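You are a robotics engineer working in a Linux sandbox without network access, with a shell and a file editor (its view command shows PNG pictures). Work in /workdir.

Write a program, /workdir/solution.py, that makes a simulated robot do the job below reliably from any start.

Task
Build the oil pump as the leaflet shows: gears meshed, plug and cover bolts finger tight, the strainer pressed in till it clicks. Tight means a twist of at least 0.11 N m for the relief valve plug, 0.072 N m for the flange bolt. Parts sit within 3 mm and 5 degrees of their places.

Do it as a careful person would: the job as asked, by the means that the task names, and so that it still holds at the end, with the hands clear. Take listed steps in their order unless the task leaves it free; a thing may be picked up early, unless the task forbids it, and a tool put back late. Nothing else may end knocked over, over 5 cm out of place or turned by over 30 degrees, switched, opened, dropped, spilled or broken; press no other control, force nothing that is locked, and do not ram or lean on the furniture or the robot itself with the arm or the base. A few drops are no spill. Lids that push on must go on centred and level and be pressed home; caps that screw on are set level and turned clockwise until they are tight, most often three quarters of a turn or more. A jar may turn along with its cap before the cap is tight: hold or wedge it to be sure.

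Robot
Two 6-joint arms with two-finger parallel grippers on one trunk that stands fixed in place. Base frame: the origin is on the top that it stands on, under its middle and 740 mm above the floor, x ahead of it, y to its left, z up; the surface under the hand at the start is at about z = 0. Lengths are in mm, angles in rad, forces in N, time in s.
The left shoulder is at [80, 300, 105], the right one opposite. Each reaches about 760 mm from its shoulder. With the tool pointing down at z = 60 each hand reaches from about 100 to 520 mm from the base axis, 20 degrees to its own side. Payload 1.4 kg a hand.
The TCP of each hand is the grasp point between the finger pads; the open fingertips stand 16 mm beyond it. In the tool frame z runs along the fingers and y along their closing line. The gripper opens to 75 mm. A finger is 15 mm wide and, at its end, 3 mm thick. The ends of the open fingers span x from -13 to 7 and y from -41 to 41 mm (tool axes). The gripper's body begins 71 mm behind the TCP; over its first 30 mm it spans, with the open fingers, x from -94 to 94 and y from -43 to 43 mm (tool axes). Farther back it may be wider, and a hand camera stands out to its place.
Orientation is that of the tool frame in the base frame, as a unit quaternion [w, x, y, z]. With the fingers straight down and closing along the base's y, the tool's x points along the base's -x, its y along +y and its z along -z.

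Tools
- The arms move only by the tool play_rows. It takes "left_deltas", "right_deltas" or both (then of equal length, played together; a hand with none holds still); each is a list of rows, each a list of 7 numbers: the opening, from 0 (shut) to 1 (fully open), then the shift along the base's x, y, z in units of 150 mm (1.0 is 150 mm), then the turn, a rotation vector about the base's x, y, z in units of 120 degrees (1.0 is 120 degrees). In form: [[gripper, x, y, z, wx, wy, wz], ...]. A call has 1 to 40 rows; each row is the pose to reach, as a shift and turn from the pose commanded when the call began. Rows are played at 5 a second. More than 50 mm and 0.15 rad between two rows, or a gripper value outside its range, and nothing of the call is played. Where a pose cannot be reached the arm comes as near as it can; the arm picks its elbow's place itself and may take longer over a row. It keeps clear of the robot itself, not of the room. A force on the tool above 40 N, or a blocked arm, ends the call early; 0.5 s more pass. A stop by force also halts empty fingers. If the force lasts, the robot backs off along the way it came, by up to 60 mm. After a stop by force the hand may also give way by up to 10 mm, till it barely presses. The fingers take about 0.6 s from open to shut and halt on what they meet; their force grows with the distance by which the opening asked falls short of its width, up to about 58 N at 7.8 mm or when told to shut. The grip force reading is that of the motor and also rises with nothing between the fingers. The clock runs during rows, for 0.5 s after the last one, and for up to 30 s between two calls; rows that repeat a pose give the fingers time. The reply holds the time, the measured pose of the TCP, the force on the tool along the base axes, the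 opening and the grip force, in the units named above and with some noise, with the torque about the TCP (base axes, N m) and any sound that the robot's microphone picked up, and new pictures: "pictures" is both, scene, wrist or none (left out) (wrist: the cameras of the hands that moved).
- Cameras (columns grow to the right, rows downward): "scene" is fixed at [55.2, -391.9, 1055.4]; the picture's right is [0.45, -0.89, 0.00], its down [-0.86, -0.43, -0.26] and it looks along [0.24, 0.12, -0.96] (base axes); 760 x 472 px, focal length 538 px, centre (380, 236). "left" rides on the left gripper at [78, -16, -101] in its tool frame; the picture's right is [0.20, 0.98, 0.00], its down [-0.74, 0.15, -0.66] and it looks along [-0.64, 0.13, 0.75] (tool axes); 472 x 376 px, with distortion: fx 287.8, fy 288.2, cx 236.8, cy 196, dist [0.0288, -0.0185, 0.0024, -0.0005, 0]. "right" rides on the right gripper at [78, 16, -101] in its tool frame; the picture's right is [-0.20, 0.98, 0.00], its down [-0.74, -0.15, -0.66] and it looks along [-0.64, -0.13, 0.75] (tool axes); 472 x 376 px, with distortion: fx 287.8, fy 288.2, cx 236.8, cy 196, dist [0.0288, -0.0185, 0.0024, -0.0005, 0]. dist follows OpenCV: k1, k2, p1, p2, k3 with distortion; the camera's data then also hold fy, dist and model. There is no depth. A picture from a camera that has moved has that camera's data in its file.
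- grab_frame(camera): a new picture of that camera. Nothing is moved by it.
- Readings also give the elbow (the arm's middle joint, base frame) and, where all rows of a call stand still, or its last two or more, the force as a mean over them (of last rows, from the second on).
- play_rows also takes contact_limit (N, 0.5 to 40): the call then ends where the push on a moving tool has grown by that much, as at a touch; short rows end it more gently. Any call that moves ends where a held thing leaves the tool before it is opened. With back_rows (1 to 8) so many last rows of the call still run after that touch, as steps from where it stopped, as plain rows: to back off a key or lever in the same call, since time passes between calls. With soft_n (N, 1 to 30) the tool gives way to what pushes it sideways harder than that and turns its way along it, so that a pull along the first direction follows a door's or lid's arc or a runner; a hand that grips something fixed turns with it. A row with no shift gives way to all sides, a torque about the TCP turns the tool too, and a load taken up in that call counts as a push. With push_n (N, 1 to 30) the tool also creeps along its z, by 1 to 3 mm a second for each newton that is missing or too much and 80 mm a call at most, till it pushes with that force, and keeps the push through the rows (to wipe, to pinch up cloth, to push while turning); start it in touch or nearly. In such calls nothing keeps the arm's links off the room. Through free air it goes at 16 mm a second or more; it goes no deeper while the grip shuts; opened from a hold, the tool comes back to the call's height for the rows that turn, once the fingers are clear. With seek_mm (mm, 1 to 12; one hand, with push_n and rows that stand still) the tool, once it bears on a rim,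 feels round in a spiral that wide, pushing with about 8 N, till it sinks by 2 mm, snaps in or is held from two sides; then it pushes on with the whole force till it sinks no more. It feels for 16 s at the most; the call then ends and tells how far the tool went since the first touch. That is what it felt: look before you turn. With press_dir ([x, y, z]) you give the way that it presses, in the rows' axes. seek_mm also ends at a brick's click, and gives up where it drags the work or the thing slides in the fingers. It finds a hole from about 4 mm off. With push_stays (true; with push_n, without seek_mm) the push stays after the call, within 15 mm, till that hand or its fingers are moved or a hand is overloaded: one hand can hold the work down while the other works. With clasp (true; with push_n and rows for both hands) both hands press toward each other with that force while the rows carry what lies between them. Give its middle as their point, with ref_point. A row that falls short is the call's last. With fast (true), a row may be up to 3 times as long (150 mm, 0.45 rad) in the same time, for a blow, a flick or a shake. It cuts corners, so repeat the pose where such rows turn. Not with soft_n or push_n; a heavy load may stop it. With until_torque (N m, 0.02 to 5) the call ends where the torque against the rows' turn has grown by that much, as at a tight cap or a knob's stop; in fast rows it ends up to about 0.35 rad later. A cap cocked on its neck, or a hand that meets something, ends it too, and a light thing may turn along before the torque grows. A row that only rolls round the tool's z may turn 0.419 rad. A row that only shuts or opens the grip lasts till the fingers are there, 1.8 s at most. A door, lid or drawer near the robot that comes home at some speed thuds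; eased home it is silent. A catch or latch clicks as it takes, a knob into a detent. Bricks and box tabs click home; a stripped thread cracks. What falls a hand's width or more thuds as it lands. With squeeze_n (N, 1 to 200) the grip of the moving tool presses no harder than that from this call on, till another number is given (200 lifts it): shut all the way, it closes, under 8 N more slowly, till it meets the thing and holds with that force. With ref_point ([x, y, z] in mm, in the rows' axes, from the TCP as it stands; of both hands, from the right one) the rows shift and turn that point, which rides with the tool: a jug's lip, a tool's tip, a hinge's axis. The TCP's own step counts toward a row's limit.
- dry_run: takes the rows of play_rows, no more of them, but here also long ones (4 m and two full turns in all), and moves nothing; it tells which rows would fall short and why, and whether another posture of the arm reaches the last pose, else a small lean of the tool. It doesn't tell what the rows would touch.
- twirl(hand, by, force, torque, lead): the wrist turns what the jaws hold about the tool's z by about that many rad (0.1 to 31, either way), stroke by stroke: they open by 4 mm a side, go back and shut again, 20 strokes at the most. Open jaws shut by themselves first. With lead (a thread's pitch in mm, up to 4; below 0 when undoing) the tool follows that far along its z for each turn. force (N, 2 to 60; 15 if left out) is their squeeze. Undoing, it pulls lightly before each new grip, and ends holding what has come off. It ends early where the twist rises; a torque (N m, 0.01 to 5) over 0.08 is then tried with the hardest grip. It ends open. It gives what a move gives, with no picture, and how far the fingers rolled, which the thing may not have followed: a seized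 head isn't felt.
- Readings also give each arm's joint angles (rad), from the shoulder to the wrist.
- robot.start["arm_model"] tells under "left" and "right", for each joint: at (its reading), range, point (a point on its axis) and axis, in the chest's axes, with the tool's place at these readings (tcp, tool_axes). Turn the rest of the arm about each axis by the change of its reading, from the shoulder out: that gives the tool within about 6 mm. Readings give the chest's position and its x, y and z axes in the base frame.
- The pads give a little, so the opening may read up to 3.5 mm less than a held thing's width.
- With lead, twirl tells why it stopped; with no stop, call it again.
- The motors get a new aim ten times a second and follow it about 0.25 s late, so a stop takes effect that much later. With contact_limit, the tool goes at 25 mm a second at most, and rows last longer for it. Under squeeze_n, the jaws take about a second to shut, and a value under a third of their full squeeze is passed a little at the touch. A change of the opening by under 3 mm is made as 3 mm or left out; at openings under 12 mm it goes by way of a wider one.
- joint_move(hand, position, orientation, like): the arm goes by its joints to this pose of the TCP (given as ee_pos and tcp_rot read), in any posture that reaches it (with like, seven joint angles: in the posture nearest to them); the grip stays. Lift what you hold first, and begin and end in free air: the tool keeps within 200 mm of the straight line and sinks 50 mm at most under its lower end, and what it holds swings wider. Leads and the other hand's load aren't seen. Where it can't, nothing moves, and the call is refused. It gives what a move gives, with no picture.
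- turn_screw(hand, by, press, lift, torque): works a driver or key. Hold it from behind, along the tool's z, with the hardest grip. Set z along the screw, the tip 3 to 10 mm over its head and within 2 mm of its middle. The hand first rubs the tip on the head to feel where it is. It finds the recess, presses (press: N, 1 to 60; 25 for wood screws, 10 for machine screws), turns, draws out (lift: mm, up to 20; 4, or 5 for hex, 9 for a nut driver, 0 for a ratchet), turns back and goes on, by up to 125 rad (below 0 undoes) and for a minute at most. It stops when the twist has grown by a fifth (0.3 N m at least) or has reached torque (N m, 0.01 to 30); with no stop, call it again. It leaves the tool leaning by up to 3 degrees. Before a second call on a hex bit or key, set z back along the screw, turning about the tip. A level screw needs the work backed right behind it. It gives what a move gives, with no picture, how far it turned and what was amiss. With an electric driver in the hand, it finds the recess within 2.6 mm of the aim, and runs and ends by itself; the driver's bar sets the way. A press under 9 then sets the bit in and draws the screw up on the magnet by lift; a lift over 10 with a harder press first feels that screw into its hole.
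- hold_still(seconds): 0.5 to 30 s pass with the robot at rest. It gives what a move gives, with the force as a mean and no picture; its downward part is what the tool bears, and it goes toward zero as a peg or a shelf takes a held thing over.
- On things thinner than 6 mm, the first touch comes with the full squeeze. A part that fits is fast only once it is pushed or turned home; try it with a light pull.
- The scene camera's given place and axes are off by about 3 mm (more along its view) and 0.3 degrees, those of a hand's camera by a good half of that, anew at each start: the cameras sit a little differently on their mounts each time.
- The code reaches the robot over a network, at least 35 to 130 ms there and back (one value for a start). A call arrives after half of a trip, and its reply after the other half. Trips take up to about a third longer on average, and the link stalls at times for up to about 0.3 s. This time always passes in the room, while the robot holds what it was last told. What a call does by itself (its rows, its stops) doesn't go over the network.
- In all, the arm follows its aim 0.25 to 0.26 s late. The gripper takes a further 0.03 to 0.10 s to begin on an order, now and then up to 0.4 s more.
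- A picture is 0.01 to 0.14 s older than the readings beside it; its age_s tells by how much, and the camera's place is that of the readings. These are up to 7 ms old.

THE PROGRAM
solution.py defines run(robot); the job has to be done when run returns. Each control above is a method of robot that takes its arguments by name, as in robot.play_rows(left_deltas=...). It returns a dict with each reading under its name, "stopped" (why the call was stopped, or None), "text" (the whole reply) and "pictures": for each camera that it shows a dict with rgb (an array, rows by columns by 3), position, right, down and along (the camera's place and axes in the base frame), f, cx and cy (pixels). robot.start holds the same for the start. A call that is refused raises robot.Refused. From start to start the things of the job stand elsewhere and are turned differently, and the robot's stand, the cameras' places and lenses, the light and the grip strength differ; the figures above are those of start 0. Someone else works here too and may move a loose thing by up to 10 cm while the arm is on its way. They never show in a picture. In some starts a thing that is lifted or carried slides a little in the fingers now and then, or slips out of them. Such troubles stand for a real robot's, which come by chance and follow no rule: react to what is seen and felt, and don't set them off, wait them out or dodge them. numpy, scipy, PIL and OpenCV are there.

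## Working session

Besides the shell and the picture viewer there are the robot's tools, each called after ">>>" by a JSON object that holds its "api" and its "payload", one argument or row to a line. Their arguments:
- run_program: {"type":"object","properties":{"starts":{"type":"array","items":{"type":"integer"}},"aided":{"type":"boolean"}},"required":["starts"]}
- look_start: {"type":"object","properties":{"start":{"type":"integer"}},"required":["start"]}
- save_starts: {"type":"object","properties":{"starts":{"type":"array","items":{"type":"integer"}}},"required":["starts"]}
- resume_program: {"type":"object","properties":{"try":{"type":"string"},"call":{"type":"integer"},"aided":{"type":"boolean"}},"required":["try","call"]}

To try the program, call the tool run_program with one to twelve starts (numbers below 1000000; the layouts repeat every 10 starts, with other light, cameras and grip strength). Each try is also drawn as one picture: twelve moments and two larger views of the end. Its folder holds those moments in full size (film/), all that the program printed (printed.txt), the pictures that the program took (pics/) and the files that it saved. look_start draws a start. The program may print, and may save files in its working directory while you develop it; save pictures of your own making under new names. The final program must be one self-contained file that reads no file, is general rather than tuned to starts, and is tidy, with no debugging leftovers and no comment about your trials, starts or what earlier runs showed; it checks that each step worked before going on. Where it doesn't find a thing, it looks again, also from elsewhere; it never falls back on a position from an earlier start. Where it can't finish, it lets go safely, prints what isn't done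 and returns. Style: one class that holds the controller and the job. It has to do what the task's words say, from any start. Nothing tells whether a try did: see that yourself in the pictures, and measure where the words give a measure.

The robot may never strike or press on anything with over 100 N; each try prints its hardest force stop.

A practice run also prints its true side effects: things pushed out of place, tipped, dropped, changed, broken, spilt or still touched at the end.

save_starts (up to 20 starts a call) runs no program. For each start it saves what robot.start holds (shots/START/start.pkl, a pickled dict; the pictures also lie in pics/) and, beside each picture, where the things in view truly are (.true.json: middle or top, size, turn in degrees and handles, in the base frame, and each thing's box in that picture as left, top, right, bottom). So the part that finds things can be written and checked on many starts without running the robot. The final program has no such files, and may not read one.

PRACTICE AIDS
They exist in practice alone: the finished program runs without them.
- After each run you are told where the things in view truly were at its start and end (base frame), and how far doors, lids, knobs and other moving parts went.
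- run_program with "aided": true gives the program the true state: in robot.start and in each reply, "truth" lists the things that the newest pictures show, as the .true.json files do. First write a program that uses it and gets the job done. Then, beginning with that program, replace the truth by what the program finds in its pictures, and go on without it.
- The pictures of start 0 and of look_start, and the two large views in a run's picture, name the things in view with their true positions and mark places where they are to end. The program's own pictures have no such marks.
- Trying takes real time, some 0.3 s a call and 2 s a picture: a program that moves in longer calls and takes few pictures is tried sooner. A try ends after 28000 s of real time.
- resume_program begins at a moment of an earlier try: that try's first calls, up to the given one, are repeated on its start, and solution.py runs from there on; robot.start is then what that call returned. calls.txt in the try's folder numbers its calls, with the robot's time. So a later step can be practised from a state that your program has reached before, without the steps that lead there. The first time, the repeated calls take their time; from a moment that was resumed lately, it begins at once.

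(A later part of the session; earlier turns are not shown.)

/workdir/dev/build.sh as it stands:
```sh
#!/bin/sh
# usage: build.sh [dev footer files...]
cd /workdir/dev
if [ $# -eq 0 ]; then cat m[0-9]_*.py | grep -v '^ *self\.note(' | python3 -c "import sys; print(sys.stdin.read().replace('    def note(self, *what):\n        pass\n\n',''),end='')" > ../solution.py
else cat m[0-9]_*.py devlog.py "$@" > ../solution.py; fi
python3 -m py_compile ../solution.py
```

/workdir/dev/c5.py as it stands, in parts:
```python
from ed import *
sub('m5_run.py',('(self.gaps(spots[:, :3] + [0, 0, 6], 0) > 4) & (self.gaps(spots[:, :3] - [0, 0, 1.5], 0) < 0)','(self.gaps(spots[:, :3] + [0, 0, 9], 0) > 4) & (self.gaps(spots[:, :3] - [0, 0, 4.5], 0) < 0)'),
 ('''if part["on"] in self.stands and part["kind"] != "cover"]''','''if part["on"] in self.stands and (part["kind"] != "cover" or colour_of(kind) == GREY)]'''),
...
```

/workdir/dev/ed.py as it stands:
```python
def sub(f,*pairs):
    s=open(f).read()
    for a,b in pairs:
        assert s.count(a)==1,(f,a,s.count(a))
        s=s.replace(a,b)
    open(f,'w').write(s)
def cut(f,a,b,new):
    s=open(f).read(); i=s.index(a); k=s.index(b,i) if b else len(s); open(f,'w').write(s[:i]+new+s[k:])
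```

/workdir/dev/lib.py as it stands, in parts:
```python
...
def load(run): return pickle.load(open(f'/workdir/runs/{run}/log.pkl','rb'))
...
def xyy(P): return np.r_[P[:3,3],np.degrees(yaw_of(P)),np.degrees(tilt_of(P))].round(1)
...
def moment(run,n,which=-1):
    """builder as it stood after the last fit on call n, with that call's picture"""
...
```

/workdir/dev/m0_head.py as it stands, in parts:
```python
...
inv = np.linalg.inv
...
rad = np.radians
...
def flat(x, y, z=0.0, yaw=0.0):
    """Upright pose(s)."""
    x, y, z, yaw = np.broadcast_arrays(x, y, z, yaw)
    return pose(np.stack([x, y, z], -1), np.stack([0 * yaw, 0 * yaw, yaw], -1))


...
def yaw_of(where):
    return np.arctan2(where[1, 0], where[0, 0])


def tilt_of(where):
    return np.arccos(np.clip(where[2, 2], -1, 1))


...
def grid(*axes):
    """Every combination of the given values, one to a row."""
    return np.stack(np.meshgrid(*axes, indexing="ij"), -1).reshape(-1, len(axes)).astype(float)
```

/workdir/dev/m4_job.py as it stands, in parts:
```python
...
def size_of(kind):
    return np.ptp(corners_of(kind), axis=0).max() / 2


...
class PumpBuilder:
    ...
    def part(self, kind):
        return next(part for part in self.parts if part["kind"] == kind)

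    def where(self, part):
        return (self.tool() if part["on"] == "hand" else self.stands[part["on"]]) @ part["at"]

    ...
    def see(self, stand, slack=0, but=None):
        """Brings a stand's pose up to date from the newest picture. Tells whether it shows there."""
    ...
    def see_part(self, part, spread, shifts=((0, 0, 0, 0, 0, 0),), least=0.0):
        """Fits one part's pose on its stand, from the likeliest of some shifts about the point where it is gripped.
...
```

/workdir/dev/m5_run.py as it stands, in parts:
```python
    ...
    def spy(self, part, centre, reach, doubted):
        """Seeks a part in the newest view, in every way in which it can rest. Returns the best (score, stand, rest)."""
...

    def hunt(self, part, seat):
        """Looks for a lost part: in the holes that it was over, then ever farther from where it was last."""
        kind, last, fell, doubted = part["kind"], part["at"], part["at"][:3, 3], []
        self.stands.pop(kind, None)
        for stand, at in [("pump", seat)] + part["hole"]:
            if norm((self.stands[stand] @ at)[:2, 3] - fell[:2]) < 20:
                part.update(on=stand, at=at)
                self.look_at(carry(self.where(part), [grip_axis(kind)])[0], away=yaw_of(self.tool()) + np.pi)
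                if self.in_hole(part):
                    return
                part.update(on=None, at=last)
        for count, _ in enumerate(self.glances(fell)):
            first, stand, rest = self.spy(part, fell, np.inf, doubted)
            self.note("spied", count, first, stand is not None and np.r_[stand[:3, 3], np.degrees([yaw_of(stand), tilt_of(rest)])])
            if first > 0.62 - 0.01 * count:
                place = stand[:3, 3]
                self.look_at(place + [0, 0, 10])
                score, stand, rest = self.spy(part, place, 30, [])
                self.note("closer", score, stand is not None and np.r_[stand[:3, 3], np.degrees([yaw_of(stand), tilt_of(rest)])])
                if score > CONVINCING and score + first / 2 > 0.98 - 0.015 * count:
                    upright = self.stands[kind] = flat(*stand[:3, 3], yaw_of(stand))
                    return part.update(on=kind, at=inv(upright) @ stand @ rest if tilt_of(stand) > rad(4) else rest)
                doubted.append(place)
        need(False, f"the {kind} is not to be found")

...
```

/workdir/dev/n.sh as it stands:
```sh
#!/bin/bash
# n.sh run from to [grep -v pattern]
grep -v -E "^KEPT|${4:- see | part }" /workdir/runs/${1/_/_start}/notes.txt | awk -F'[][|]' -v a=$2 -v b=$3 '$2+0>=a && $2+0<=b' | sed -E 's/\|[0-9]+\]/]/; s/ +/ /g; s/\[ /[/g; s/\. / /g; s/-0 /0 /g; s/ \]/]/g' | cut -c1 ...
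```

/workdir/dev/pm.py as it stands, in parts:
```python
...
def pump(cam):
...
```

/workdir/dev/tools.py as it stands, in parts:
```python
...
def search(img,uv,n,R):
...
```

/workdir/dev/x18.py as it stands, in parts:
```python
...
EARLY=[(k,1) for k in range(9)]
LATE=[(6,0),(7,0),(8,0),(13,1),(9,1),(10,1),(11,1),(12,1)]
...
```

```bash
cd /workdir/dev; cat > c6.py <<'E'
from ed import *
sub('m5_run.py',('''                    upright = self.stands[kind] = flat(*stand[:3, 3], yaw_of(stand))
                    return part.update(on=kind, at=inv(upright) @ stand @ rest if tilt_of(stand) > rad(4) else rest)
''','''                    self.stands[kind] = flat(*stand[:3, 3], yaw_of(stand))
                    part.update(on=kind, at=rest)
                    return self.see_tilt(part)
'''),
('''    def hunt(self''','''    def see_tilt(self, part):
        """Measures the tilt of a large part that has come to rest with one side on something."""
        if size_of(part["kind"]) > 25:
            shifts, tilts = np.arange(-4, 4.1, 2), rad(np.arange(-20, 21, 4))
            level = self.see_part(part, [3, 3, 3, 0.004, 0.004, 0.1], least=2)
            self.see_part(part, [3, 3, 3, 0.1, 0.1, 0.1], grid(shifts, shifts, shifts, tilts, tilts, [0]), level + 0.08)

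    def hunt(self'''))
E
python3 c6.py; cat > t20.py <<'E'
from lib import *
import time
np.set_printoptions(precision=1)
def note(*w): print('  ',*[x if not isinstance(x,float) else round(x,2) for x in w])
for r,n,kind in (('024_start3',228,'cover'),('024_start3',237,'cover'),('024_start5',269,'cover'),('024_start4',419,'strainer'),('024_start5',43,'drive gear')):
    j=moment(r,n); j.shunned=[]; p=j.part(kind)
    if p['on']: p.update(on=None,at=j.where(p)); j.stands.pop(kind,None)
    sc,stand,rest=j.spy(p,p['at'][:3,3],np.inf,[]); j.stands[kind]=flat(*stand[:3, 3], yaw_of(stand)); p.update(on=kind,at=rest); j.note=note; t=time.time(); j.see_tilt(p); print(r,n,xyy(j.where(p)),'%.1fs'%(time.time()-t)); j.see(kind,12)
E
python3 t20.py
```

```text
   part cover 0.54 [ 0.2  0.4 -1.9 -0.  -0.   0. ] 258
   part cover 1.01 [-0.2  2.1  6.1 -0.2 -0.  -0. ] 277
024_start3 228 [ 497.3 -161.3    7.7  -51.    10. ] 0.8s
   see cover 1.01 [-0. -0.  0.  0.  0.  0.]
   part cover 0.52 [ 0.3  0.7 -1.9 -0.  -0.   0. ] 236
   part cover 1.01 [-0.1  2.1  6.1 -0.2 -0.  -0. ] 276
024_start3 237 [ 497.1 -160.     7.2  -51.    10.1] 0.8s
   see cover 1.0 [-0.  -0.   0.1  0.   0.   0. ]
   part cover 1.1 [-0.1  0.   0.1 -0.  -0.   0. ] 284
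   part cover 1.1 [-0.1  0.1  0.1 -0.  -0.   0. ] 284
024_start5 269 [ 557.7 -289.3   -0.4  -16.4    0. ] 0.5s
   see cover 1.09 [-0.  0.  0. -0. -0.  0.]
   part strainer 0.86 [ 0.1 -0.4  0.4  0.   0.   0. ] 248
   part strainer 0.84 [-0.1 -0.7  0.6  0.   0.  -0. ] 229
024_start4 419 [144.9  38.1   7.2 -20.6  71. ] 0.7s
   see strainer 0.86 [-0.1 -0.3  0.1  0.   0.  -0. ]
   part drive gear 0.87 [ 1.5 -0.4  0.4 -0.   0.   0. ] 190
   part drive gear 0.85 [ 0.   0.1 -0.4 -0.  -0.   0. ] 187
024_start5 43 [234.8 -51.2  17.1 111.5  90. ] 0.6s
   see drive gear 0.89 [ 0.2  0.3 -1.1  0.  -0.   0. ]
```

```bash
cd /workdir/dev; ./build.sh x18.py
```

```text
(no output)
```

>>> {"api": "run_program", "payload": {
  "starts": [11,12,13,14,15,16,17,18,19,21,22,24],
  "aided": true
}}

```text
start 11: the program ran to its end; ended at 890 s after 287 calls; force stops 0; side effects: none; picture: runs/025_start11/film.png
truly, at the start (base frame, mm): idler spindle middle [192.0, -140.0, 30.0], turned -70.0 degrees; drive gear middle [173.0, -88.0, 33.0], turned -70.0 degrees; idler gear middle [254.0, 32.0, 13.0], turned -20.0 degrees; relief plunger middle [209.0, -187.0, 25.0], turned -70.0 degrees; relief spring middle [155.0, -207.0, 25.0], turned -70.0 degrees; pump cover middle [553.0, -171.0, 13.0], turned -40.0 degrees; dowel middle [118.0, -108.0, 24.0], turned -70.0 degrees; dowel middle [136.0, -155.0, 24.0], turned -70.0 degrees; relief valve plug middle [515.0, -346.0, 27.0], turned -39.0 degrees; oil strainer middle [579.0, -402.0, 44.0], turned -39.0 degrees; flange bolt middle [471.0, -385.0, 25.0], turned -39.0 degrees; flange bolt middle [502.0, -410.0, 25.0], turned -22.0 degrees; flange bolt middle [533.0, -435.0, 25.0], turned -5.0 degrees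; flange bolt middle [564.0, -460.0, 25.0], turned 12.0 degrees; pump leaflet middle [600.0, 26.0, 133.0], turned -42.0 degrees; wide parts block middle [164.0, -145.0, 11.0], turned -70.0 degrees
truly, at the end (base frame, mm): idler spindle middle [192.0, -140.0, 30.0], turned -70.0 degrees; drive gear middle [173.0, -88.0, 33.0], turned -70.0 degrees; idler gear middle [254.0, 32.0, 13.0], turned -20.0 degrees; relief plunger middle [209.0, -187.0, 25.0], turned -70.0 degrees; relief spring middle [155.0, -207.0, 25.0], turned -70.0 degrees; pump cover middle [364.0, -153.0, 85.0], turned -45.0 degrees; dowel middle [399.0, -143.0, 70.0], turned -43.0 degrees; oil strainer middle [353.0, -164.0, 119.0], turned 9.0 degrees; flange bolt middle [412.0, -161.0, 84.0], turned -16.0 degrees; flange bolt middle [316.0, -144.0, 84.0], turned 20.0 degrees; flange bolt middle [373.0, -200.0, 84.0], turned 106.0 degrees; flange bolt middle [356.0, -104.0, 84.0], turned -60.0 degrees; wide parts block middle [164.0, -145.0, 11.0], turned -70.0 degrees; pump leaflet middle [600.0, 26.0, 133.0], turned -42.0 degrees; bolt block middle [541.0, -398.0, 11.0], turned -38.0 degrees
END 889.9

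start 12: the program ran to its end; ended at 1897 s after 571 calls; force stops 2, the hardest at 50 N; side effects: none; picture: runs/025_start12/film.png
truly, at the start (base frame, mm): idler spindle middle [203.0, -118.0, 30.0], turned -75.0 degrees; drive gear middle [189.0, -65.0, 33.0], turned -75.0 degrees; idler gear middle [276.0, 128.0, 13.0], turned -54.0 degrees; relief plunger middle [216.0, -166.0, 25.0], turned -75.0 degrees; relief spring middle [160.0, -181.0, 25.0], turned -75.0 degrees; pump cover middle [642.0, -222.0, 13.0], turned -42.0 degrees; dowel middle [133.0, -80.0, 24.0], turned -75.0 degrees; dowel middle [146.0, -128.0, 24.0], turned -75.0 degrees; relief valve plug middle [440.0, -353.0, 27.0], turned -29.0 degrees; oil strainer middle [513.0, -397.0, 44.0], turned -29.0 degrees; flange bolt middle [403.0, -399.0, 25.0], turned -29.0 degrees; flange bolt middle [438.0, -419.0, 25.0], turned -12.0 degrees; flange bolt middle [473.0, -438.0, 25.0], turned 5.0 degrees; flange bolt middle [508.0, -457.0, 25.0], turned 22.0 degrees; bolt block middle [472.0, -399.0, 11.0], turned -29.0 degrees; pump leaflet middle [532.0, 93.0, 133.0], turned -47.0 degrees
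truly, at the end (base frame, mm): idler spindle middle [380.0, -156.0, 62.0], turned -119.0 degrees; drive gear middle [352.0, -141.0, 45.0], turned -79.0 degrees; idler gear middle [250.0, -82.0, 19.0], turned 59.0 degrees; pump cover middle [303.0, -435.0, 13.0], turned -45.0 degrees; dowel middle [374.0, -117.0, 70.0], turned 125.0 degrees; dowel middle [399.0, -143.0, 70.0], turned -101.0 degrees; relief valve plug middle [462.0, -292.0, 11.0], turned 30.0 degrees; oil strainer middle [522.0, -410.0, 44.0], turned -29.0 degrees; flange bolt middle [412.0, -413.0, 25.0], turned -29.0 degrees; flange bolt middle [448.0, -432.0, 25.0], turned -12.0 degrees; flange bolt middle [483.0, -451.0, 25.0], turned 6.0 degrees; flange bolt middle [518.0, -470.0, 25.0], turned 23.0 degrees; bolt block middle [480.0, -413.0, 11.0], turned -28.0 degrees; wide parts block middle [174.0, -119.0, 11.0], turned -76.0 degrees; pump leaflet middle [532.0, 93.0, 133.0], turned -47.0 degrees
END 1897.1

start 13: the program ran to its end; ended at 962 s after 318 calls; force stops 1, the hardest at 40 N; side effects: none; picture: runs/025_start13/film.png
truly, at the start (base frame, mm): idler spindle middle [186.0, -115.0, 30.0], turned -61.0 degrees; drive gear middle [160.0, -66.0, 33.0], turned -61.0 degrees; relief plunger middle [211.0, -158.0, 25.0], turned -61.0 degrees; relief spring middle [160.0, -186.0, 25.0], turned -61.0 degrees; pump cover middle [562.0, -174.0, 13.0], turned -56.0 degrees; dowel middle [109.0, -95.0, 24.0], turned -61.0 degrees; dowel middle [133.0, -138.0, 24.0], turned -61.0 degrees; relief valve plug middle [550.0, -327.0, 27.0], turned -40.0 degrees; oil strainer middle [614.0, -383.0, 44.0], turned -40.0 degrees; flange bolt middle [506.0,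 -365.0, 25.0], turned -40.0 degrees; flange bolt middle [537.0, -391.0, 25.0], turned -23.0 degrees; flange bolt middle [567.0, -416.0, 25.0], turned -6.0 degrees; flange bolt middle [598.0, -442.0, 25.0], turned 11.0 degrees; pump leaflet middle [560.0, 78.0, 133.0], turned -44.0 degrees; wide parts block middle [160.0, -124.0, 11.0], turned -61.0 degrees
truly, at the end (base frame, mm): idler spindle middle [186.0, -115.0, 30.0], turned -61.0 degrees; drive gear middle [160.0, -66.0, 33.0], turned -61.0 degrees; idler gear middle [308.0, 31.0, 13.0], turned -21.0 degrees; relief plunger middle [211.0, -158.0, 25.0], turned -61.0 degrees; relief spring middle [160.0, -186.0, 25.0], turned -61.0 degrees; pump cover middle [365.0, -152.0, 85.0], turned -45.0 degrees; dowel middle [374.0, -118.0, 70.0], turned -79.0 degrees; relief valve plug middle [553.0, -328.0, 27.0], turned -38.0 degrees; oil strainer middle [354.0, -164.0, 119.0], turned 138.0 degrees; flange bolt middle [316.0, -144.0, 84.0], turned -2.0 degrees; flange bolt middle [356.0, -104.0, 84.0], turned -33.0 degrees; flange bolt middle [431.0, -46.0, 7.0], turned 80.0 degrees; wide parts block middle [159.0, -124.0, 11.0], turned -61.0 degrees; pump leaflet middle [560.0, 78.0, 133.0], turned -44.0 degrees; bolt block middle [577.0, -379.0, 11.0], turned -38.0 degrees
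END 962.0

start 14: the program ran to its end; ended at 1243 s after 403 calls; force stops 1, the hardest at 44 N; side effects: none; picture: runs/025_start14/film.png
truly, at the start (base frame, mm): idler spindle middle [199.0, -149.0, 30.0], turned -64.0 degrees; drive gear middle [175.0, -100.0, 33.0], turned -64.0 degrees; idler gear middle [404.0, 150.0, 13.0], turned -44.0 degrees; relief plunger middle [221.0, -194.0, 25.0], turned -64.0 degrees; relief spring middle [168.0, -219.0, 25.0], turned -64.0 degrees; pump cover middle [588.0, -193.0, 13.0], turned -51.0 degrees; dowel middle [123.0, -125.0, 24.0], turned -64.0 degrees; dowel middle [144.0, -170.0, 24.0], turned -64.0 degrees; relief valve plug middle [421.0, -359.0, 27.0], turned -27.0 degrees; oil strainer middle [495.0, -399.0, 44.0], turned -27.0 degrees; flange bolt middle [386.0, -406.0, 25.0], turned -27.0 degrees; flange bolt middle [422.0, -424.0, 25.0], turned -10.0 degrees; flange bolt middle [457.0, -442.0, 25.0], turned 7.0 degrees; flange bolt middle [493.0, -460.0, 25.0], turned 24.0 degrees; bolt block middle [454.0, -403.0, 11.0], turned -27.0 degrees; wide parts block middle [172.0, -157.0, 11.0], turned -64.0 degrees
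truly, at the end (base frame, mm): idler gear middle [376.0, -164.0, 59.0], turned -67.0 degrees; relief spring middle [215.0, 6.0, 13.0], turned -53.0 degrees; pump cover middle [364.0, -152.0, 85.0], turned -44.0 degrees; dowel middle [373.0, -117.0, 70.0], turned -125.0 degrees; dowel middle [399.0, -143.0, 70.0], turned -123.0 degrees; relief valve plug middle [422.0, -210.0, 82.0], turned -15.0 degrees; oil strainer middle [495.0, -399.0, 44.0], turned -27.0 degrees; flange bolt middle [386.0, -406.0, 25.0], turned -27.0 degrees; flange bolt middle [422.0, -424.0, 25.0], turned -10.0 degrees; flange bolt middle [457.0, -442.0, 25.0], turned 7.0 degrees; flange bolt middle [493.0, -460.0, 25.0], turned 24.0 degrees; wide parts block middle [171.0, -157.0, 11.0], turned -65.0 degrees; bolt block middle [454.0, -403.0, 11.0], turned -27.0 degrees; pump leaflet middle [623.0, 4.0, 133.0], turned -46.0 degrees
END 1242.5

start 15: the program ran to its end; ended at 665 s after 227 calls; force stops 0; side effects: none; picture: runs/025_start15/film.png
truly, at the start (base frame, mm): idler spindle middle [172.0, -107.0, 30.0], turned -68.0 degrees; drive gear middle [152.0, -56.0, 33.0], turned -68.0 degrees; idler gear middle [248.0, 62.0, 13.0], turned -37.0 degrees; relief plunger middle [191.0, -153.0, 25.0], turned -68.0 degrees; relief spring middle [137.0, -175.0, 25.0], turned -68.0 degrees; pump cover middle [558.0, -288.0, 13.0], turned -15.0 degrees; dowel middle [98.0, -77.0, 24.0], turned -68.0 degrees; dowel middle [117.0, -124.0, 24.0], turned -68.0 degrees; oil strainer middle [535.0, -461.0, 44.0], turned -41.0 degrees; flange bolt middle [457.0, -467.0, 25.0], turned -24.0 degrees; flange bolt middle [488.0, -493.0, 25.0], turned -7.0 degrees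; flange bolt middle [518.0, -519.0, 25.0], turned 10.0 degrees; pump leaflet middle [585.0, 35.0, 133.0], turned -44.0 degrees; bolt block middle [494.0, -455.0, 11.0], turned -41.0 degrees; wide parts block middle [145.0, -113.0, 11.0], turned -68.0 degrees
truly, at the end (base frame, mm): idler spindle middle [173.0, -107.0, 30.0], turned -68.0 degrees; drive gear middle [152.0, -56.0, 33.0], turned -68.0 degrees; idler gear middle [248.0, 62.0, 13.0], turned -37.0 degrees; relief plunger middle [191.0, -153.0, 25.0], turned -68.0 degrees; relief spring middle [137.0, -175.0, 25.0], turned -68.0 degrees; pump cover middle [364.0, -151.0, 85.0], turned -45.0 degrees; dowel middle [373.0, -117.0, 70.0], turned -79.0 degrees; dowel middle [399.0, -143.0, 70.0], turned -101.0 degrees; relief valve plug middle [474.0, -405.0, 27.0], turned -40.0 degrees; oil strainer middle [353.0, -163.0, 119.0], turned 21.0 degrees; flange bolt middle [316.0, -144.0, 84.0], turned 0.0 degrees; flange bolt middle [373.0, -200.0, 84.0], turned -14.0 degrees; flange bolt middle [356.0, -104.0, 84.0], turned 150.0 degrees; wide parts block middle [145.0, -113.0, 11.0], turned -68.0 degrees; pump leaflet middle [587.0, 35.0, 133.0], turned -44.0 degrees; bolt block middle [496.0, -456.0, 11.0], turned -40.0 degrees
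END 664.9

start 16: the program ran to its end; ended at 1179 s after 161 calls; force stops 0; side effects: none; picture: runs/025_start16/film.png
truly, at the start (base frame, mm): idler spindle middle [179.0, -110.0, 30.0], turned -40.0 degrees; drive gear middle [137.0, -74.0, 33.0], turned -40.0 degrees; idler gear middle [265.0, 89.0, 13.0], turned -16.0 degrees; relief plunger middle [217.0, -142.0, 25.0], turned -40.0 degrees; relief spring middle [180.0, -186.0, 25.0], turned -40.0 degrees; pump cover middle [589.0, -203.0, 13.0], turned -43.0 degrees; dowel middle [99.0, -119.0, 24.0], turned -40.0 degrees; dowel middle [138.0, -151.0, 24.0], turned -40.0 degrees; relief valve plug middle [448.0, -329.0, 27.0], turned -38.0 degrees; oil strainer middle [513.0, -385.0, 44.0], turned -38.0 degrees; flange bolt middle [404.0, -369.0, 25.0], turned -38.0 degrees; flange bolt middle [436.0, -393.0, 25.0], turned -21.0 degrees; flange bolt middle [467.0, -418.0, 25.0], turned -4.0 degrees; flange bolt middle [498.0, -443.0, 25.0], turned 13.0 degrees; bolt block middle [472.0, -380.0, 11.0], turned -38.0 degrees; pump leaflet middle [547.0, 95.0, 133.0], turned -44.0 degrees
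truly, at the end (base frame, mm): idler gear middle [265.0, 89.0, 13.0], turned -16.0 degrees; relief plunger middle [217.0, -142.0, 25.0], turned -41.0 degrees; relief spring middle [180.0, -186.0, 25.0], turned -41.0 degrees; pump cover middle [589.0, -203.0, 13.0], turned -43.0 degrees; dowel middle [100.0, -118.0, 24.0], turned -40.0 degrees; dowel middle [138.0, -150.0, 24.0], turned -40.0 degrees; relief valve plug middle [448.0, -329.0, 27.0], turned -38.0 degrees; oil strainer middle [513.0, -385.0, 44.0], turned -38.0 degrees; flange bolt middle [404.0, -369.0, 25.0], turned -38.0 degrees; flange bolt middle [436.0, -393.0, 25.0], turned -21.0 degrees; wide parts block middle [157.0, -128.0, 11.0], turned -41.0 degrees; bolt block middle [472.0, -380.0, 11.0], turned -38.0 degrees; pump leaflet middle [547.0, 95.0, 133.0], turned -44.0 degrees
END 1178.8

start 17: the program ran to its end; ended at 888 s after 290 calls; force stops 0; side effects: none; picture: runs/025_start17/film.png
truly, at the start (base frame, mm): idler spindle middle [185.0, 42.0, 30.0], turned -46.0 degrees; drive gear middle [147.0, 82.0, 33.0], turned -46.0 degrees; idler gear middle [327.0, 22.0, 13.0], turned -53.0 degrees; relief plunger middle [220.0, 6.0, 25.0], turned -46.0 degrees; relief spring middle [178.0, -34.0, 25.0], turned -46.0 degrees; pump cover middle [633.0, -158.0, 13.0], turned -59.0 degrees; dowel middle [105.0, 42.0, 24.0], turned -46.0 degrees; dowel middle [140.0, 6.0, 24.0], turned -46.0 degrees; relief valve plug middle [439.0, -348.0, 27.0], turned -37.0 degrees; oil strainer middle [504.0, -401.0, 44.0], turned -37.0 degrees; flange bolt middle [395.0, -388.0, 25.0], turned -37.0 degrees; flange bolt middle [427.0, -412.0, 25.0], turned -20.0 degrees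; flange bolt middle [459.0, -436.0, 25.0], turned -3.0 degrees; flange bolt middle [491.0, -460.0, 25.0], turned 14.0 degrees; bolt block middle [463.0, -398.0, 11.0], turned -37.0 degrees; pump leaflet middle [498.0, 132.0, 133.0], turned -39.0 degrees
truly, at the end (base frame, mm): idler spindle middle [183.0, 44.0, 30.0], turned -48.0 degrees; drive gear middle [146.0, 85.0, 33.0], turned -48.0 degrees; idler gear middle [327.0, 22.0, 13.0], turned -53.0 degrees; relief plunger middle [216.0, 7.0, 25.0], turned -48.0 degrees; relief spring middle [174.0, -32.0, 25.0], turned -48.0 degrees; pump cover middle [365.0, -152.0, 85.0], turned -45.0 degrees; dowel middle [374.0, -117.0, 70.0], turned -44.0 degrees; relief valve plug middle [440.0, -349.0, 27.0], turned -37.0 degrees; oil strainer middle [354.0, -163.0, 119.0], turned -48.0 degrees; flange bolt middle [373.0, -200.0, 84.0], turned -2.0 degrees; flange bolt middle [356.0, -104.0, 84.0], turned -97.0 degrees; bolt block middle [465.0, -398.0, 11.0], turned -37.0 degrees; wide parts block middle [159.0, 29.0, 11.0], turned -48.0 degrees; pump leaflet middle [499.0, 133.0, 133.0], turned -38.0 degrees
END 888.4

start 18: the program ran to its end; ended at 1189 s after 374 calls; force stops 1, the hardest at 40 N; side effects: none; picture: runs/025_start18/film.png
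truly, at the start (base frame, mm): idler spindle middle [187.0, 5.0, 30.0], turned -44.0 degrees; drive gear middle [147.0, 43.0, 33.0], turned -44.0 degrees; idler gear middle [317.0, -21.0, 13.0], turned -41.0 degrees; relief plunger middle [223.0, -30.0, 25.0], turned -44.0 degrees; relief spring middle [183.0, -72.0, 25.0], turned -44.0 degrees; pump cover middle [645.0, -192.0, 13.0], turned -45.0 degrees; dowel middle [107.0, 1.0, 24.0], turned -44.0 degrees; dowel middle [143.0, -34.0, 24.0], turned -44.0 degrees; relief valve plug middle [512.0, -361.0, 27.0], turned -31.0 degrees; oil strainer middle [583.0, -408.0, 44.0], turned -31.0 degrees; flange bolt middle [473.0, -406.0, 25.0], turned -31.0 degrees; flange bolt middle [507.0, -426.0, 25.0], turned -14.0 degrees; flange bolt middle [541.0, -447.0, 25.0], turned 3.0 degrees; flange bolt middle [575.0, -468.0, 25.0], turned 20.0 degrees; pump leaflet middle [528.0, 118.0, 133.0], turned -42.0 degrees; bolt block middle [541.0, -409.0, 11.0], turned -31.0 degrees
truly, at the end (base frame, mm): drive gear middle [352.0, -140.0, 45.0], turned -90.0 degrees; idler gear middle [375.0, -163.0, 59.0], turned -69.0 degrees; relief spring middle [422.0, -211.0, 50.0], turned 1.0 degrees; pump cover middle [364.0, -152.0, 85.0], turned -45.0 degrees; dowel middle [374.0, -117.0, 70.0], turned -169.0 degrees; dowel middle [399.0, -143.0, 70.0], turned -90.0 degrees; relief valve plug middle [422.0, -210.0, 82.0], turned -73.0 degrees; oil strainer middle [583.0, -408.0, 44.0], turned -31.0 degrees; flange bolt middle [473.0, -406.0, 25.0], turned -31.0 degrees; flange bolt middle [507.0, -426.0, 25.0], turned -14.0 degrees; flange bolt middle [541.0, -447.0, 25.0], turned 3.0 degrees; flange bolt middle [575.0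, -468.0, 25.0], turned 20.0 degrees; wide parts block middle [165.0, -11.0, 11.0], turned -44.0 degrees; pump leaflet middle [528.0, 118.0, 133.0], turned -42.0 degrees; bolt block middle [541.0, -409.0, 11.0], turned -31.0 degrees
END 1189.2

start 19: the program ran to its end; ended at 876 s after 269 calls; force stops 0; side effects: none; picture: runs/025_start19/film.png
truly, at the start (base frame, mm): idler spindle middle [188.0, -116.0, 30.0], turned -77.0 degrees; drive gear middle [176.0, -62.0, 33.0], turned -77.0 degrees; idler gear middle [191.0, 45.0, 13.0], turned -35.0 degrees; relief plunger middle [200.0, -164.0, 25.0], turned -77.0 degrees; relief spring middle [143.0, -177.0, 25.0], turned -77.0 degrees; pump cover middle [549.0, -169.0, 13.0], turned -46.0 degrees; dowel middle [119.0, -75.0, 24.0], turned -77.0 degrees; dowel middle [131.0, -124.0, 24.0], turned -77.0 degrees; relief valve plug middle [568.0, -336.0, 27.0], turned -42.0 degrees; oil strainer middle [629.0, -395.0, 44.0], turned -42.0 degrees; flange bolt middle [522.0, -372.0, 25.0], turned -42.0 degrees; flange bolt middle [552.0, -399.0, 25.0], turned -25.0 degrees; flange bolt middle [581.0, -426.0, 25.0], turned -8.0 degrees; flange bolt middle [611.0, -453.0, 25.0], turned 9.0 degrees; pump leaflet middle [553.0, 93.0, 133.0], turned -46.0 degrees; wide parts block middle [160.0, -117.0, 11.0], turned -77.0 degrees
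truly, at the end (base frame, mm): idler spindle middle [188.0, -116.0, 30.0], turned -77.0 degrees; drive gear middle [176.0, -62.0, 33.0], turned -77.0 degrees; idler gear middle [191.0, 45.0, 13.0], turned -35.0 degrees; relief plunger middle [200.0, -164.0, 25.0], turned -77.0 degrees; relief spring middle [143.0, -177.0, 25.0], turned -77.0 degrees; pump cover middle [364.0, -152.0, 85.0], turned -45.0 degrees; dowel middle [373.0, -117.0, 70.0], turned -124.0 degrees; dowel middle [399.0, -143.0, 70.0], turned -146.0 degrees; relief valve plug middle [570.0, -337.0, 27.0], turned -41.0 degrees; oil strainer middle [352.0, -163.0, 119.0], turned 78.0 degrees; flange bolt middle [412.0, -161.0, 84.0], turned -14.0 degrees; flange bolt middle [316.0, -144.0, 84.0], turned 45.0 degrees; flange bolt middle [373.0, -200.0, 84.0], turned -115.0 degrees; flange bolt middle [356.0, -104.0, 84.0], turned 122.0 degrees; wide parts block middle [160.0, -117.0, 11.0], turned -77.0 degrees; pump leaflet middle [553.0, 93.0, 133.0], turned -46.0 degrees
END 876.4

start 21: the program ran to its end; ended at 1862 s after 531 calls; force stops 1, the hardest at 42 N; side effects: none; picture: runs/025_start21/film.png
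truly, at the start (base frame, mm): idler spindle middle [192.0, -140.0, 30.0], turned -70.0 degrees; drive gear middle [173.0, -88.0, 33.0], turned -70.0 degrees; idler gear middle [254.0, 32.0, 13.0], turned -20.0 degrees; relief plunger middle [209.0, -187.0, 25.0], turned -70.0 degrees; relief spring middle [155.0, -207.0, 25.0], turned -70.0 degrees; pump cover middle [553.0, -171.0, 13.0], turned -40.0 degrees; dowel middle [118.0, -108.0, 24.0], turned -70.0 degrees; dowel middle [136.0, -155.0, 24.0], turned -70.0 degrees; relief valve plug middle [515.0, -346.0, 27.0], turned -39.0 degrees; oil strainer middle [579.0, -402.0, 44.0], turned -39.0 degrees; flange bolt middle [471.0, -385.0, 25.0], turned -39.0 degrees; flange bolt middle [502.0, -410.0, 25.0], turned -22.0 degrees; flange bolt middle [533.0, -435.0, 25.0], turned -5.0 degrees; flange bolt middle [564.0, -460.0, 25.0], turned 12.0 degrees; pump leaflet middle [600.0, 26.0, 133.0], turned -42.0 degrees; wide parts block middle [164.0, -145.0, 11.0], turned -70.0 degrees
truly, at the end (base frame, mm): idler spindle middle [192.0, -140.0, 30.0], turned -70.0 degrees; drive gear middle [173.0, -88.0, 33.0], turned -70.0 degrees; idler gear middle [254.0, 32.0, 13.0], turned -20.0 degrees; relief plunger middle [209.0, -187.0, 25.0], turned -70.0 degrees; relief spring middle [155.0, -207.0, 25.0], turned -70.0 degrees; pump cover middle [363.0, -152.0, 85.0], turned -45.0 degrees; dowel middle [373.0, -117.0, 70.0], turned -130.0 degrees; oil strainer middle [352.0, -164.0, 119.0], turned -128.0 degrees; flange bolt middle [316.0, -144.0, 84.0], turned 61.0 degrees; flange bolt middle [445.0, -271.0, 7.0], turned 34.0 degrees; flange bolt middle [567.0, -460.0, 25.0], turned 18.0 degrees; wide parts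 block middle [164.0, -145.0, 11.0], turned -70.0 degrees; pump leaflet middle [600.0, 26.0, 133.0], turned -42.0 degrees; bolt block middle [540.0, -397.0, 11.0], turned -37.0 degrees
END 1862.5

start 22: the program ran to its end; ended at 1788 s after 557 calls; force stops 1, the hardest at 41 N; side effects: none; picture: runs/025_start22/film.png
truly, at the start (base frame, mm): idler spindle middle [203.0, -118.0, 30.0], turned -75.0 degrees; drive gear middle [189.0, -65.0, 33.0], turned -75.0 degrees; idler gear middle [276.0, 128.0, 13.0], turned -54.0 degrees; relief plunger middle [216.0, -166.0, 25.0], turned -75.0 degrees; relief spring middle [160.0, -181.0, 25.0], turned -75.0 degrees; pump cover middle [642.0, -222.0, 13.0], turned -42.0 degrees; dowel middle [133.0, -80.0, 24.0], turned -75.0 degrees; dowel middle [146.0, -128.0, 24.0], turned -75.0 degrees; relief valve plug middle [440.0, -353.0, 27.0], turned -29.0 degrees; oil strainer middle [513.0, -397.0, 44.0], turned -29.0 degrees; flange bolt middle [403.0, -399.0, 25.0], turned -29.0 degrees; flange bolt middle [438.0, -419.0, 25.0], turned -12.0 degrees; flange bolt middle [473.0, -438.0, 25.0], turned 5.0 degrees; flange bolt middle [508.0, -457.0, 25.0], turned 22.0 degrees; bolt block middle [472.0, -399.0, 11.0], turned -29.0 degrees; pump leaflet middle [532.0, 93.0, 133.0], turned -47.0 degrees
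truly, at the end (base frame, mm): idler gear middle [376.0, -163.0, 59.0], turned -111.0 degrees; relief spring middle [337.0, -280.0, 7.0], turned -50.0 degrees; pump cover middle [363.0, -151.0, 85.0], turned -47.0 degrees; dowel middle [373.0, -117.0, 70.0], turned -147.0 degrees; dowel middle [399.0, -143.0, 70.0], turned -135.0 degrees; relief valve plug middle [422.0, -210.0, 82.0], turned 109.0 degrees; oil strainer middle [513.0, -397.0, 44.0], turned -29.0 degrees; flange bolt middle [404.0, -399.0, 25.0], turned -29.0 degrees; flange bolt middle [439.0, -419.0, 25.0], turned -12.0 degrees; flange bolt middle [474.0, -438.0, 25.0], turned 5.0 degrees; flange bolt middle [509.0, -457.0, 25.0], turned 22.0 degrees; wide parts block middle [176.0, -120.0, 11.0], turned -75.0 degrees; bolt block middle [472.0, -399.0, 11.0], turned -29.0 degrees; pump leaflet middle [532.0, 93.0, 133.0], turned -47.0 degrees
END 1788.0

start 24: the program ran to its end; ended at 823 s after 153 calls; force stops 0; side effects: none; picture: runs/025_start24/film.png
truly, at the start (base frame, mm): idler spindle middle [199.0, -149.0, 30.0], turned -64.0 degrees; drive gear middle [175.0, -100.0, 33.0], turned -64.0 degrees; idler gear middle [404.0, 150.0, 13.0], turned -44.0 degrees; relief plunger middle [221.0, -194.0, 25.0], turned -64.0 degrees; relief spring middle [168.0, -219.0, 25.0], turned -64.0 degrees; pump cover middle [588.0, -193.0, 13.0], turned -51.0 degrees; dowel middle [123.0, -125.0, 24.0], turned -64.0 degrees; dowel middle [144.0, -170.0, 24.0], turned -64.0 degrees; relief valve plug middle [421.0, -359.0, 27.0], turned -27.0 degrees; oil strainer middle [495.0, -399.0, 44.0], turned -27.0 degrees; flange bolt middle [386.0, -406.0, 25.0], turned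 -27.0 degrees; flange bolt middle [422.0, -424.0, 25.0], turned -10.0 degrees; flange bolt middle [457.0, -442.0, 25.0], turned 7.0 degrees; flange bolt middle [493.0, -460.0, 25.0], turned 24.0 degrees; bolt block middle [454.0, -403.0, 11.0], turned -27.0 degrees; wide parts block middle [172.0, -157.0, 11.0], turned -64.0 degrees
truly, at the end (base frame, mm): idler spindle middle [384.0, -160.0, 62.0], turned -79.0 degrees; drive gear middle [358.0, -147.0, 69.0], turned -82.0 degrees; idler gear middle [404.0, 150.0, 13.0], turned -44.0 degrees; relief plunger middle [221.0, -194.0, 25.0], turned -64.0 degrees; relief spring middle [168.0, -219.0, 25.0], turned -64.0 degrees; pump cover middle [588.0, -193.0, 13.0], turned -51.0 degrees; dowel middle [145.0, -170.0, 24.0], turned -64.0 degrees; relief valve plug middle [421.0, -359.0, 27.0], turned -27.0 degrees; oil strainer middle [495.0, -399.0, 44.0], turned -27.0 degrees; flange bolt middle [386.0, -406.0, 25.0], turned -27.0 degrees; flange bolt middle [422.0, -424.0, 25.0], turned -10.0 degrees; flange bolt middle [457.0, -442.0, 25.0], turned 7.0 degrees; flange bolt middle [493.0, -460.0, 25.0], turned 24.0 degrees; bolt block middle [454.0, -403.0, 11.0], turned -27.0 degrees; wide parts block middle [172.0, -157.0, 11.0], turned -64.0 degrees; pump leaflet middle [623.0, 4.0, 133.0], turned -46.0 degrees
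END 822.5
```

```bash
cd /workdir/dev; cat > sm.sh <<'E'
#!/bin/bash
# sm.sh run starts... : one-line story per start
r=$1; shift
for s in "$@"; do echo -n "--- $s: "; ./n.sh ${r}_$s 0 9999 | grep -E "TROUBLE|=====|DROPPED|STOP|Error" | sed -E 's/ T\[.*//; s/ TROUBLE( the)?/ !/; s/ DROPPED.*/ DROP/; s/ =====/=/; s/ STOP.*force.*/ FORCE/; s/ STOP.*held.*/ SLIP/; s/^ *\[//; s/\]//' | grep -v "is lost" | cut -c1-46 | awk -F'[ =]' '{k=$0; sub(/^[0-9]+/,"",k); if(k==p){c++} else {if(c)printf "(+%d)",c; c=0; printf "; %s",$0}; p=k} END{if(c)printf "(+%d)",c; print ""}'; done
E
chmod +x sm.sh; ./sm.sh 025 11 13 15 17 19 21 12 14 16 18 22 24
```

```text
--- 11: ; 16= dowel(+1); 42= cover; 56= bolt; 66 DROP; 77 ! fingers did not shut on the bolt(+2); 110= bolt; 122 DROP; 178= bolt; 191 DROP; 208= bolt; 217 DROP; 256= strainer; 267 DROP
--- 13: ; 16= dowel(+1); 51= cover; 66= bolt; 75 DROP; 106= bolt; 118 DROP; 134= bolt; 144 DROP; 154 SLIP(+5); 210= bolt; 221 DROP; 239= strainer; 251 DROP; 261 ! strainer has moved; 273 FORCE; 273 ! hand met something
--- 15: ; 16= dowel(+1); 41= cover; 55= bolt; 65 DROP; 83= bolt; 96 DROP; 112= bolt; 125 DROP; 141= bolt; 151 DROP; 167 ! fingers did not shut on the bolt; 196= strainer; 208 DROP
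--- 17: ; 16= dowel(+1); 41= cover; 57= bolt; 69 DROP; 109= bolt; 120 DROP; 162= bolt; 172 DROP; 182 ! fingers did not shut on the bolt(+1); 207= bolt; 216 DROP; 250= strainer; 260 DROP
--- 19: ; 16= dowel(+1); 43= cover; 56= bolt; 67 DROP; 82= bolt; 94 DROP; 127= bolt; 137 DROP; 158= bolt; 171 DROP; 208= strainer; 218 DROP
--- 21: ; 16= dowel(+1); 61 ! dowel does not go in; 87 ! dowel has moved(+1); 144= cover; 159= bolt; 172 DROP; 187= bolt; 196 DROP; 275 ! no grip on the bolt suits its seat; 290= bolt; 301 DROP; 310 FORCE; 310 ! hand met something; 317 ! hand rests on something(+2); 339 ! bolt has moved; 339 ! GAVE UP the bolt has moved; 341= bolt; 346 ! fingers did not shut on the bolt; 361 ! bolt block does not show well enough(+5); 429 ! GAVE UP the bolt block does not show wel; 431= strainer; 440 ! bolt block does not show well enough(+1); 463 ! bolt block has moved(+1); 490 DROP
--- 12: ; 16= spindle; 27 DROP; 39 ! spindle has moved(+1); 66 ! fingers did not shut on the spindle; 76= drive gear; 89 DROP; 92= idler gear; 101 DROP; 118 ! idler gear is out of reach(+1); 133 ! GAVE UP the idler gear is out of reach; 135= plunger; 146 DROP; 159 ! fingers did not shut on the plunger(+3); 211 ! plunger is not home; 219 ! fingers did not shut on the plunger; 219 ! GAVE UP the fingers did not shut on the ; 221= spring; 230 ! hand rests on something; 233 DROP; 315 ! spring does not go in; 317 ! hand met something; 326= plug; 336 DROP; 346 ! plug has moved(+1); 358 ! fingers did not shut on the plug; 365 ! hand rests on something(+1); 384 ! GAVE UP the hand rests on something; 386= dowel; 392 FORCE; 392 ! hand met something; 404 DROP; 414 ! hand met something; 418 FORCE; 418 ! hand met something; 438 SLIP; 474= dowel; 484 DROP; 487= cover; 496 ! hand rests on something; 500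 DROP; 509 ! cover has moved; 525 ! hand rests on something(+1); 564 ! cover does not go in; 564 ! GAVE UP the cover does not go in
--- 14: ; 16= spindle; 26 DROP; 40 ! fingers did not shut on the spindle; 53 ! spindle has moved(+2); 73 ! GAVE UP the spindle has moved; 75= drive gear; 83 DROP; 100= idler gear; 111 DROP; 154 ! idler gear does not go in; 173= plunger; 185 DROP; 189= spring; 207 ! fingers did not shut on the spring(+1); 232 ! spring has moved; 247 DROP; 267 FORCE; 316 ! spring does not go in; 316 ! GAVE UP the spring does not go in; 327= plug; 344 DROP; 360= dowel; 370 DROP; 373= dowel; 383 DROP; 386= cover; 400 DROP
--- 16: ; 16= spindle; 26 DROP; 29= drive gear; 39 DROP; 67 ! drive gear is not to be found
--- 18: ; 16= spindle; 26 DROP; 77= drive gear; 85 SLIP; 92 ! drive gear has moved; 104 DROP; 134= idler gear; 147 DROP; 150= plunger; 163 DROP; 167= spring; 179 DROP; 200= plug; 212 DROP; 248= dowel; 258 DROP; 311= dowel; 320 DROP; 341 FORCE; 342= cover; 356 DROP
--- 22: ; 16= spindle; 25 DROP; 54 ! hand rests on something(+1); 115= drive gear; 124 DROP; 171= idler gear; 185 DROP; 188= plunger; 201 DROP; 226= spring; 236 DROP; 249 FORCE; 249 ! fingers did not shut on the spring; 330 ! spring has moved(+1); 383= plug; 390 SLIP; 403 DROP; 453 ! hand rests on something; 478= dowel; 495 DROP; 498= dowel; 509 DROP; 543= cover; 554 DROP
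--- 24: ; 16= spindle; 26 DROP; 35 ! spindle has moved; 52 ! hand rests on something; 75 ! spindle has moved; 75 ! GAVE UP the spindle has moved; 77= drive gear; 88 DROP; 107 ! drive gear has moved(+1); 151 ! hand rests on something; 151 ! GAVE UP the hand rests on something
```

```bash
cd /workdir/dev
K='grip|TROUBLE|shut|closer|DROP|MOVED|seated'; ./n.sh 025_24 26 151 | grep -E "$K" | cut -c1-112 | head -34;  ./n.sh 025_16 26 50 | grep -E "$K|spied" | cut -c1-112 | head -8; ./n.sh 025_14 26 75 | grep -E "$K" | cut -c1-112 | head -12
```

```text
[26] DROPPED 7 [371 -161.1 47.4]
[26] TROUBLE the spindle is lost
[29] seated 0.26 [0 0 0 0 0 0.] T[382, -158] z[39, 85] y-80 t29
[29] seated 0.28 [0 0 0 0 0 0.] T[382, -158] z[39, 85] y-80 t29
[32] closer 0.62 [378 -155.1 45.5 0.3 0] T[382, -158] z[39, 85] y-80 t29
[33] grip spindle 0.00 0 5 10.44 2.60 False
[35] TROUBLE the spindle has moved
[38] MOVED spindle False
[38] TROUBLE the spindle is lost
[41] seated 0.20 [0 0 0 0 0 0.] T[382, -158] z[39, 85] y-80 t29
[41] seated 0.40 [0 0 0 0 0 0.] T[382, -158] z[39, 85] y-80 t29
[47] closer 0.61 [367.1 -151.8 69 23.7 90] T[382, -158] z[39, 85] y-80 t29
[49] closer 0.59 [410.5 -216.6 7.2 4.9 0] T[382, -158] z[39, 85] y-80 t29
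[50] grip spindle -6.00 0 18 59.66 52.02 False
[52] TROUBLE the hand rests on something
[55] MOVED spindle False
[55] TROUBLE the spindle is lost
[60] closer 0.34 [376.9 -156 45.2 -46.2 90] T[382, -158] z[39, 85] y-80 t29
[62] closer 0.92 [391.8 -200.9 69.3 40.6 90] T[382, -158] z[39, 85] y-80 t29
[63] MOVED spindle False
[63] TROUBLE the spindle is lost
[67] closer 0.58 [366.1 -126.2 72.5 130.5 90] T[382, -158] z[39, 85] y-80 t29
[69] closer 0.47 [535 -63.3 0 -46 90] T[382, -158] z[39, 85] y-80 t29
[72] closer 0.86 [287.6 -126.8 72.1 41.2 90] T[382, -158] z[39, 85] y-80 t29
[73] grip spindle -30.00 1 12 19.35 0.50 0.00
[75] TROUBLE the spindle has moved
[75] TROUBLE GAVE UP the spindle has moved T[382, -158] z[39, 85] y-80 t29
[78] grip drive gear 0.00 0 3 1.46 0.68 False
[82] shut 39.00 50.90 [-1 -0.2 -0.3 0.3 0 0.1] T[175, -100] z[6, 60] y-64 t0
[88] DROPPED 4 [347.4 -139.4 50.4]
[88] TROUBLE the drive gear is lost
[91] seated 0.22 [0 0 0 0 0 0.] T[353, -140] z[41, 103] y-89 t9
[91] seated 0.30 [0 0 0 0 0 0.] T[353, -140] z[41, 103] y-89 t9
[96] closer 0.36 [345 -161.5 45.8 -139.2 62] T[353, -140] z[41, 103] y-89 t9
[26] DROPPED 8 [379.8 -161.1 49.7]
[26] TROUBLE the spindle is lost
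[29] seated 0.72 [0 -0.2 0 0 0 0] T[376, -164] z[28, 71] y-69 t0
[30] grip drive gear 0.00 0 2 1.47 0.79 False
[35] shut 39.10 56.60 [-0.1 0 -0.2 -0.3 -0.3 0] T[136, -74] z[6, 60] y-40 t0
[39] DROPPED 12 [356.6 -136.4 88.6]
[39] TROUBLE the drive gear is lost
[42] seated 0.22 [0 0 0 0 0 0.] T[353, -147] z[34, 105] y12 t40
[26] DROPPED 1 [369.7 -161.4 69.2]
[26] TROUBLE the spindle is lost
[29] seated 0.27 [0 0 0 0 0 0.] T[381, -158] z[39, 85] y-108 t24
[29] seated 0.35 [0 0 0 0 0 0.] T[381, -158] z[39, 85] y-108 t24
[34] closer 0.58 [376.4 -154.4 45.7 -7.4 0] T[381, -158] z[39, 85] y-108 t24
[35] grip spindle 0.00 0 6 6.38 2.44 False
[40] shut 0.00 39.50 [1.5 -1.3 0.6 0.1 -0.1 0.1] T[381, -156] z[40, 84] y-106 t30
[40] TROUBLE the fingers did not shut on the spindle
[43] MOVED spindle False
[43] TROUBLE the spindle is lost
[46] seated 0.19 [0 0 0 0 0 0.] T[381, -156] z[40, 84] y-106 t30
[46] seated 0.23 [0 0 0 0 0 0.] T[381, -156] z[40, 84] y-106 t30
```

```bash
cd /workdir/dev; cat > t21.py <<'E'
from lib import *
import glob,re
for run in ['021_start5','021_start8','021_start9','024_start8','025_start13','025_start12','025_start18','025_start22']:
    st,log=load(run); t0=None; w=75
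    for n,(name,k,r) in enumerate(log,1):
        if 'right_ee_pos' not in r: continue
        if r['right_finger_force']>25 and t0 is None: t0=r['time_s']; p0=np.array(r['right_ee_pos'])
        if 'left the tool' in str(r['stopped']) and 'row' in r['stopped']:
            print(run,n,re.search(r'row \d+',r['stopped'])[0],'of',len(k['right_deltas']),'held %.1fs'%(r['time_s']-(t0 or 0)),'from',p0.round(),'at',np.round(r['right_ee_pos']),'w before',w)
        w=r['right_gripper_width']
        if r['right_finger_force']<5 or w<3: t0=None
E
python3 t21.py
```

```text
021_start5 68 row 19 of 31 held 8.1s from [ 187. -154.   42.] at [ 523. -180.  255.] w before 13.9
021_start8 157 row 23 of 31 held 9.1s from [ 474. -406.   48.] at [ 500. -124.  259.] w before 11.9
024_start8 97 row 12 of 17 held 6.7s from [ 514. -362.   45.] at [ 448. -234.  117.] w before 21.1
024_start8 235 row 6 of 20 held 5.4s from [ 629. -203.   30.] at [ 579. -178.   87.] w before 27.3
024_start8 486 row 6 of 6 held 2.7s from [ 576. -470.   52.] at [ 575. -468.   63.] w before 11.6
025_start13 154 row 4 of 5 held 3.1s from [ 371. -200.  107.] at [ 374. -198.  134.] w before 11.8
025_start13 165 row 5 of 5 held 3.0s from [ 376. -200.  108.] at [ 378. -200.  134.] w before 11.8
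025_start13 177 row 5 of 5 held 3.6s from [ 370. -203.  107.] at [ 370. -201.  133.] w before 11.8
025_start13 187 row 4 of 5 held 3.0s from [ 375. -198.  108.] at [ 375. -198.  134.] w before 11.8
025_start13 198 row 5 of 5 held 3.8s from [ 369. -208.  109.] at [ 370. -207.  136.] w before 11.8
025_start13 208 row 4 of 5 held 3.9s from [ 371. -196.  108.] at [ 373. -193.  134.] w before 11.8
025_start12 438 row 7 of 7 held 20.0s from [128. -66.  37.] at [ 289. -440.   27.] w before 7.7
025_start18 85 row 9 of 19 held 6.6s from [144.  47.  65.] at [282. -31. 123.] w before 39.0
025_start22 390 row 5 of 5 held 3.7s from [ 441. -354.   45.] at [ 443. -356.   69.] w before 21.0
```

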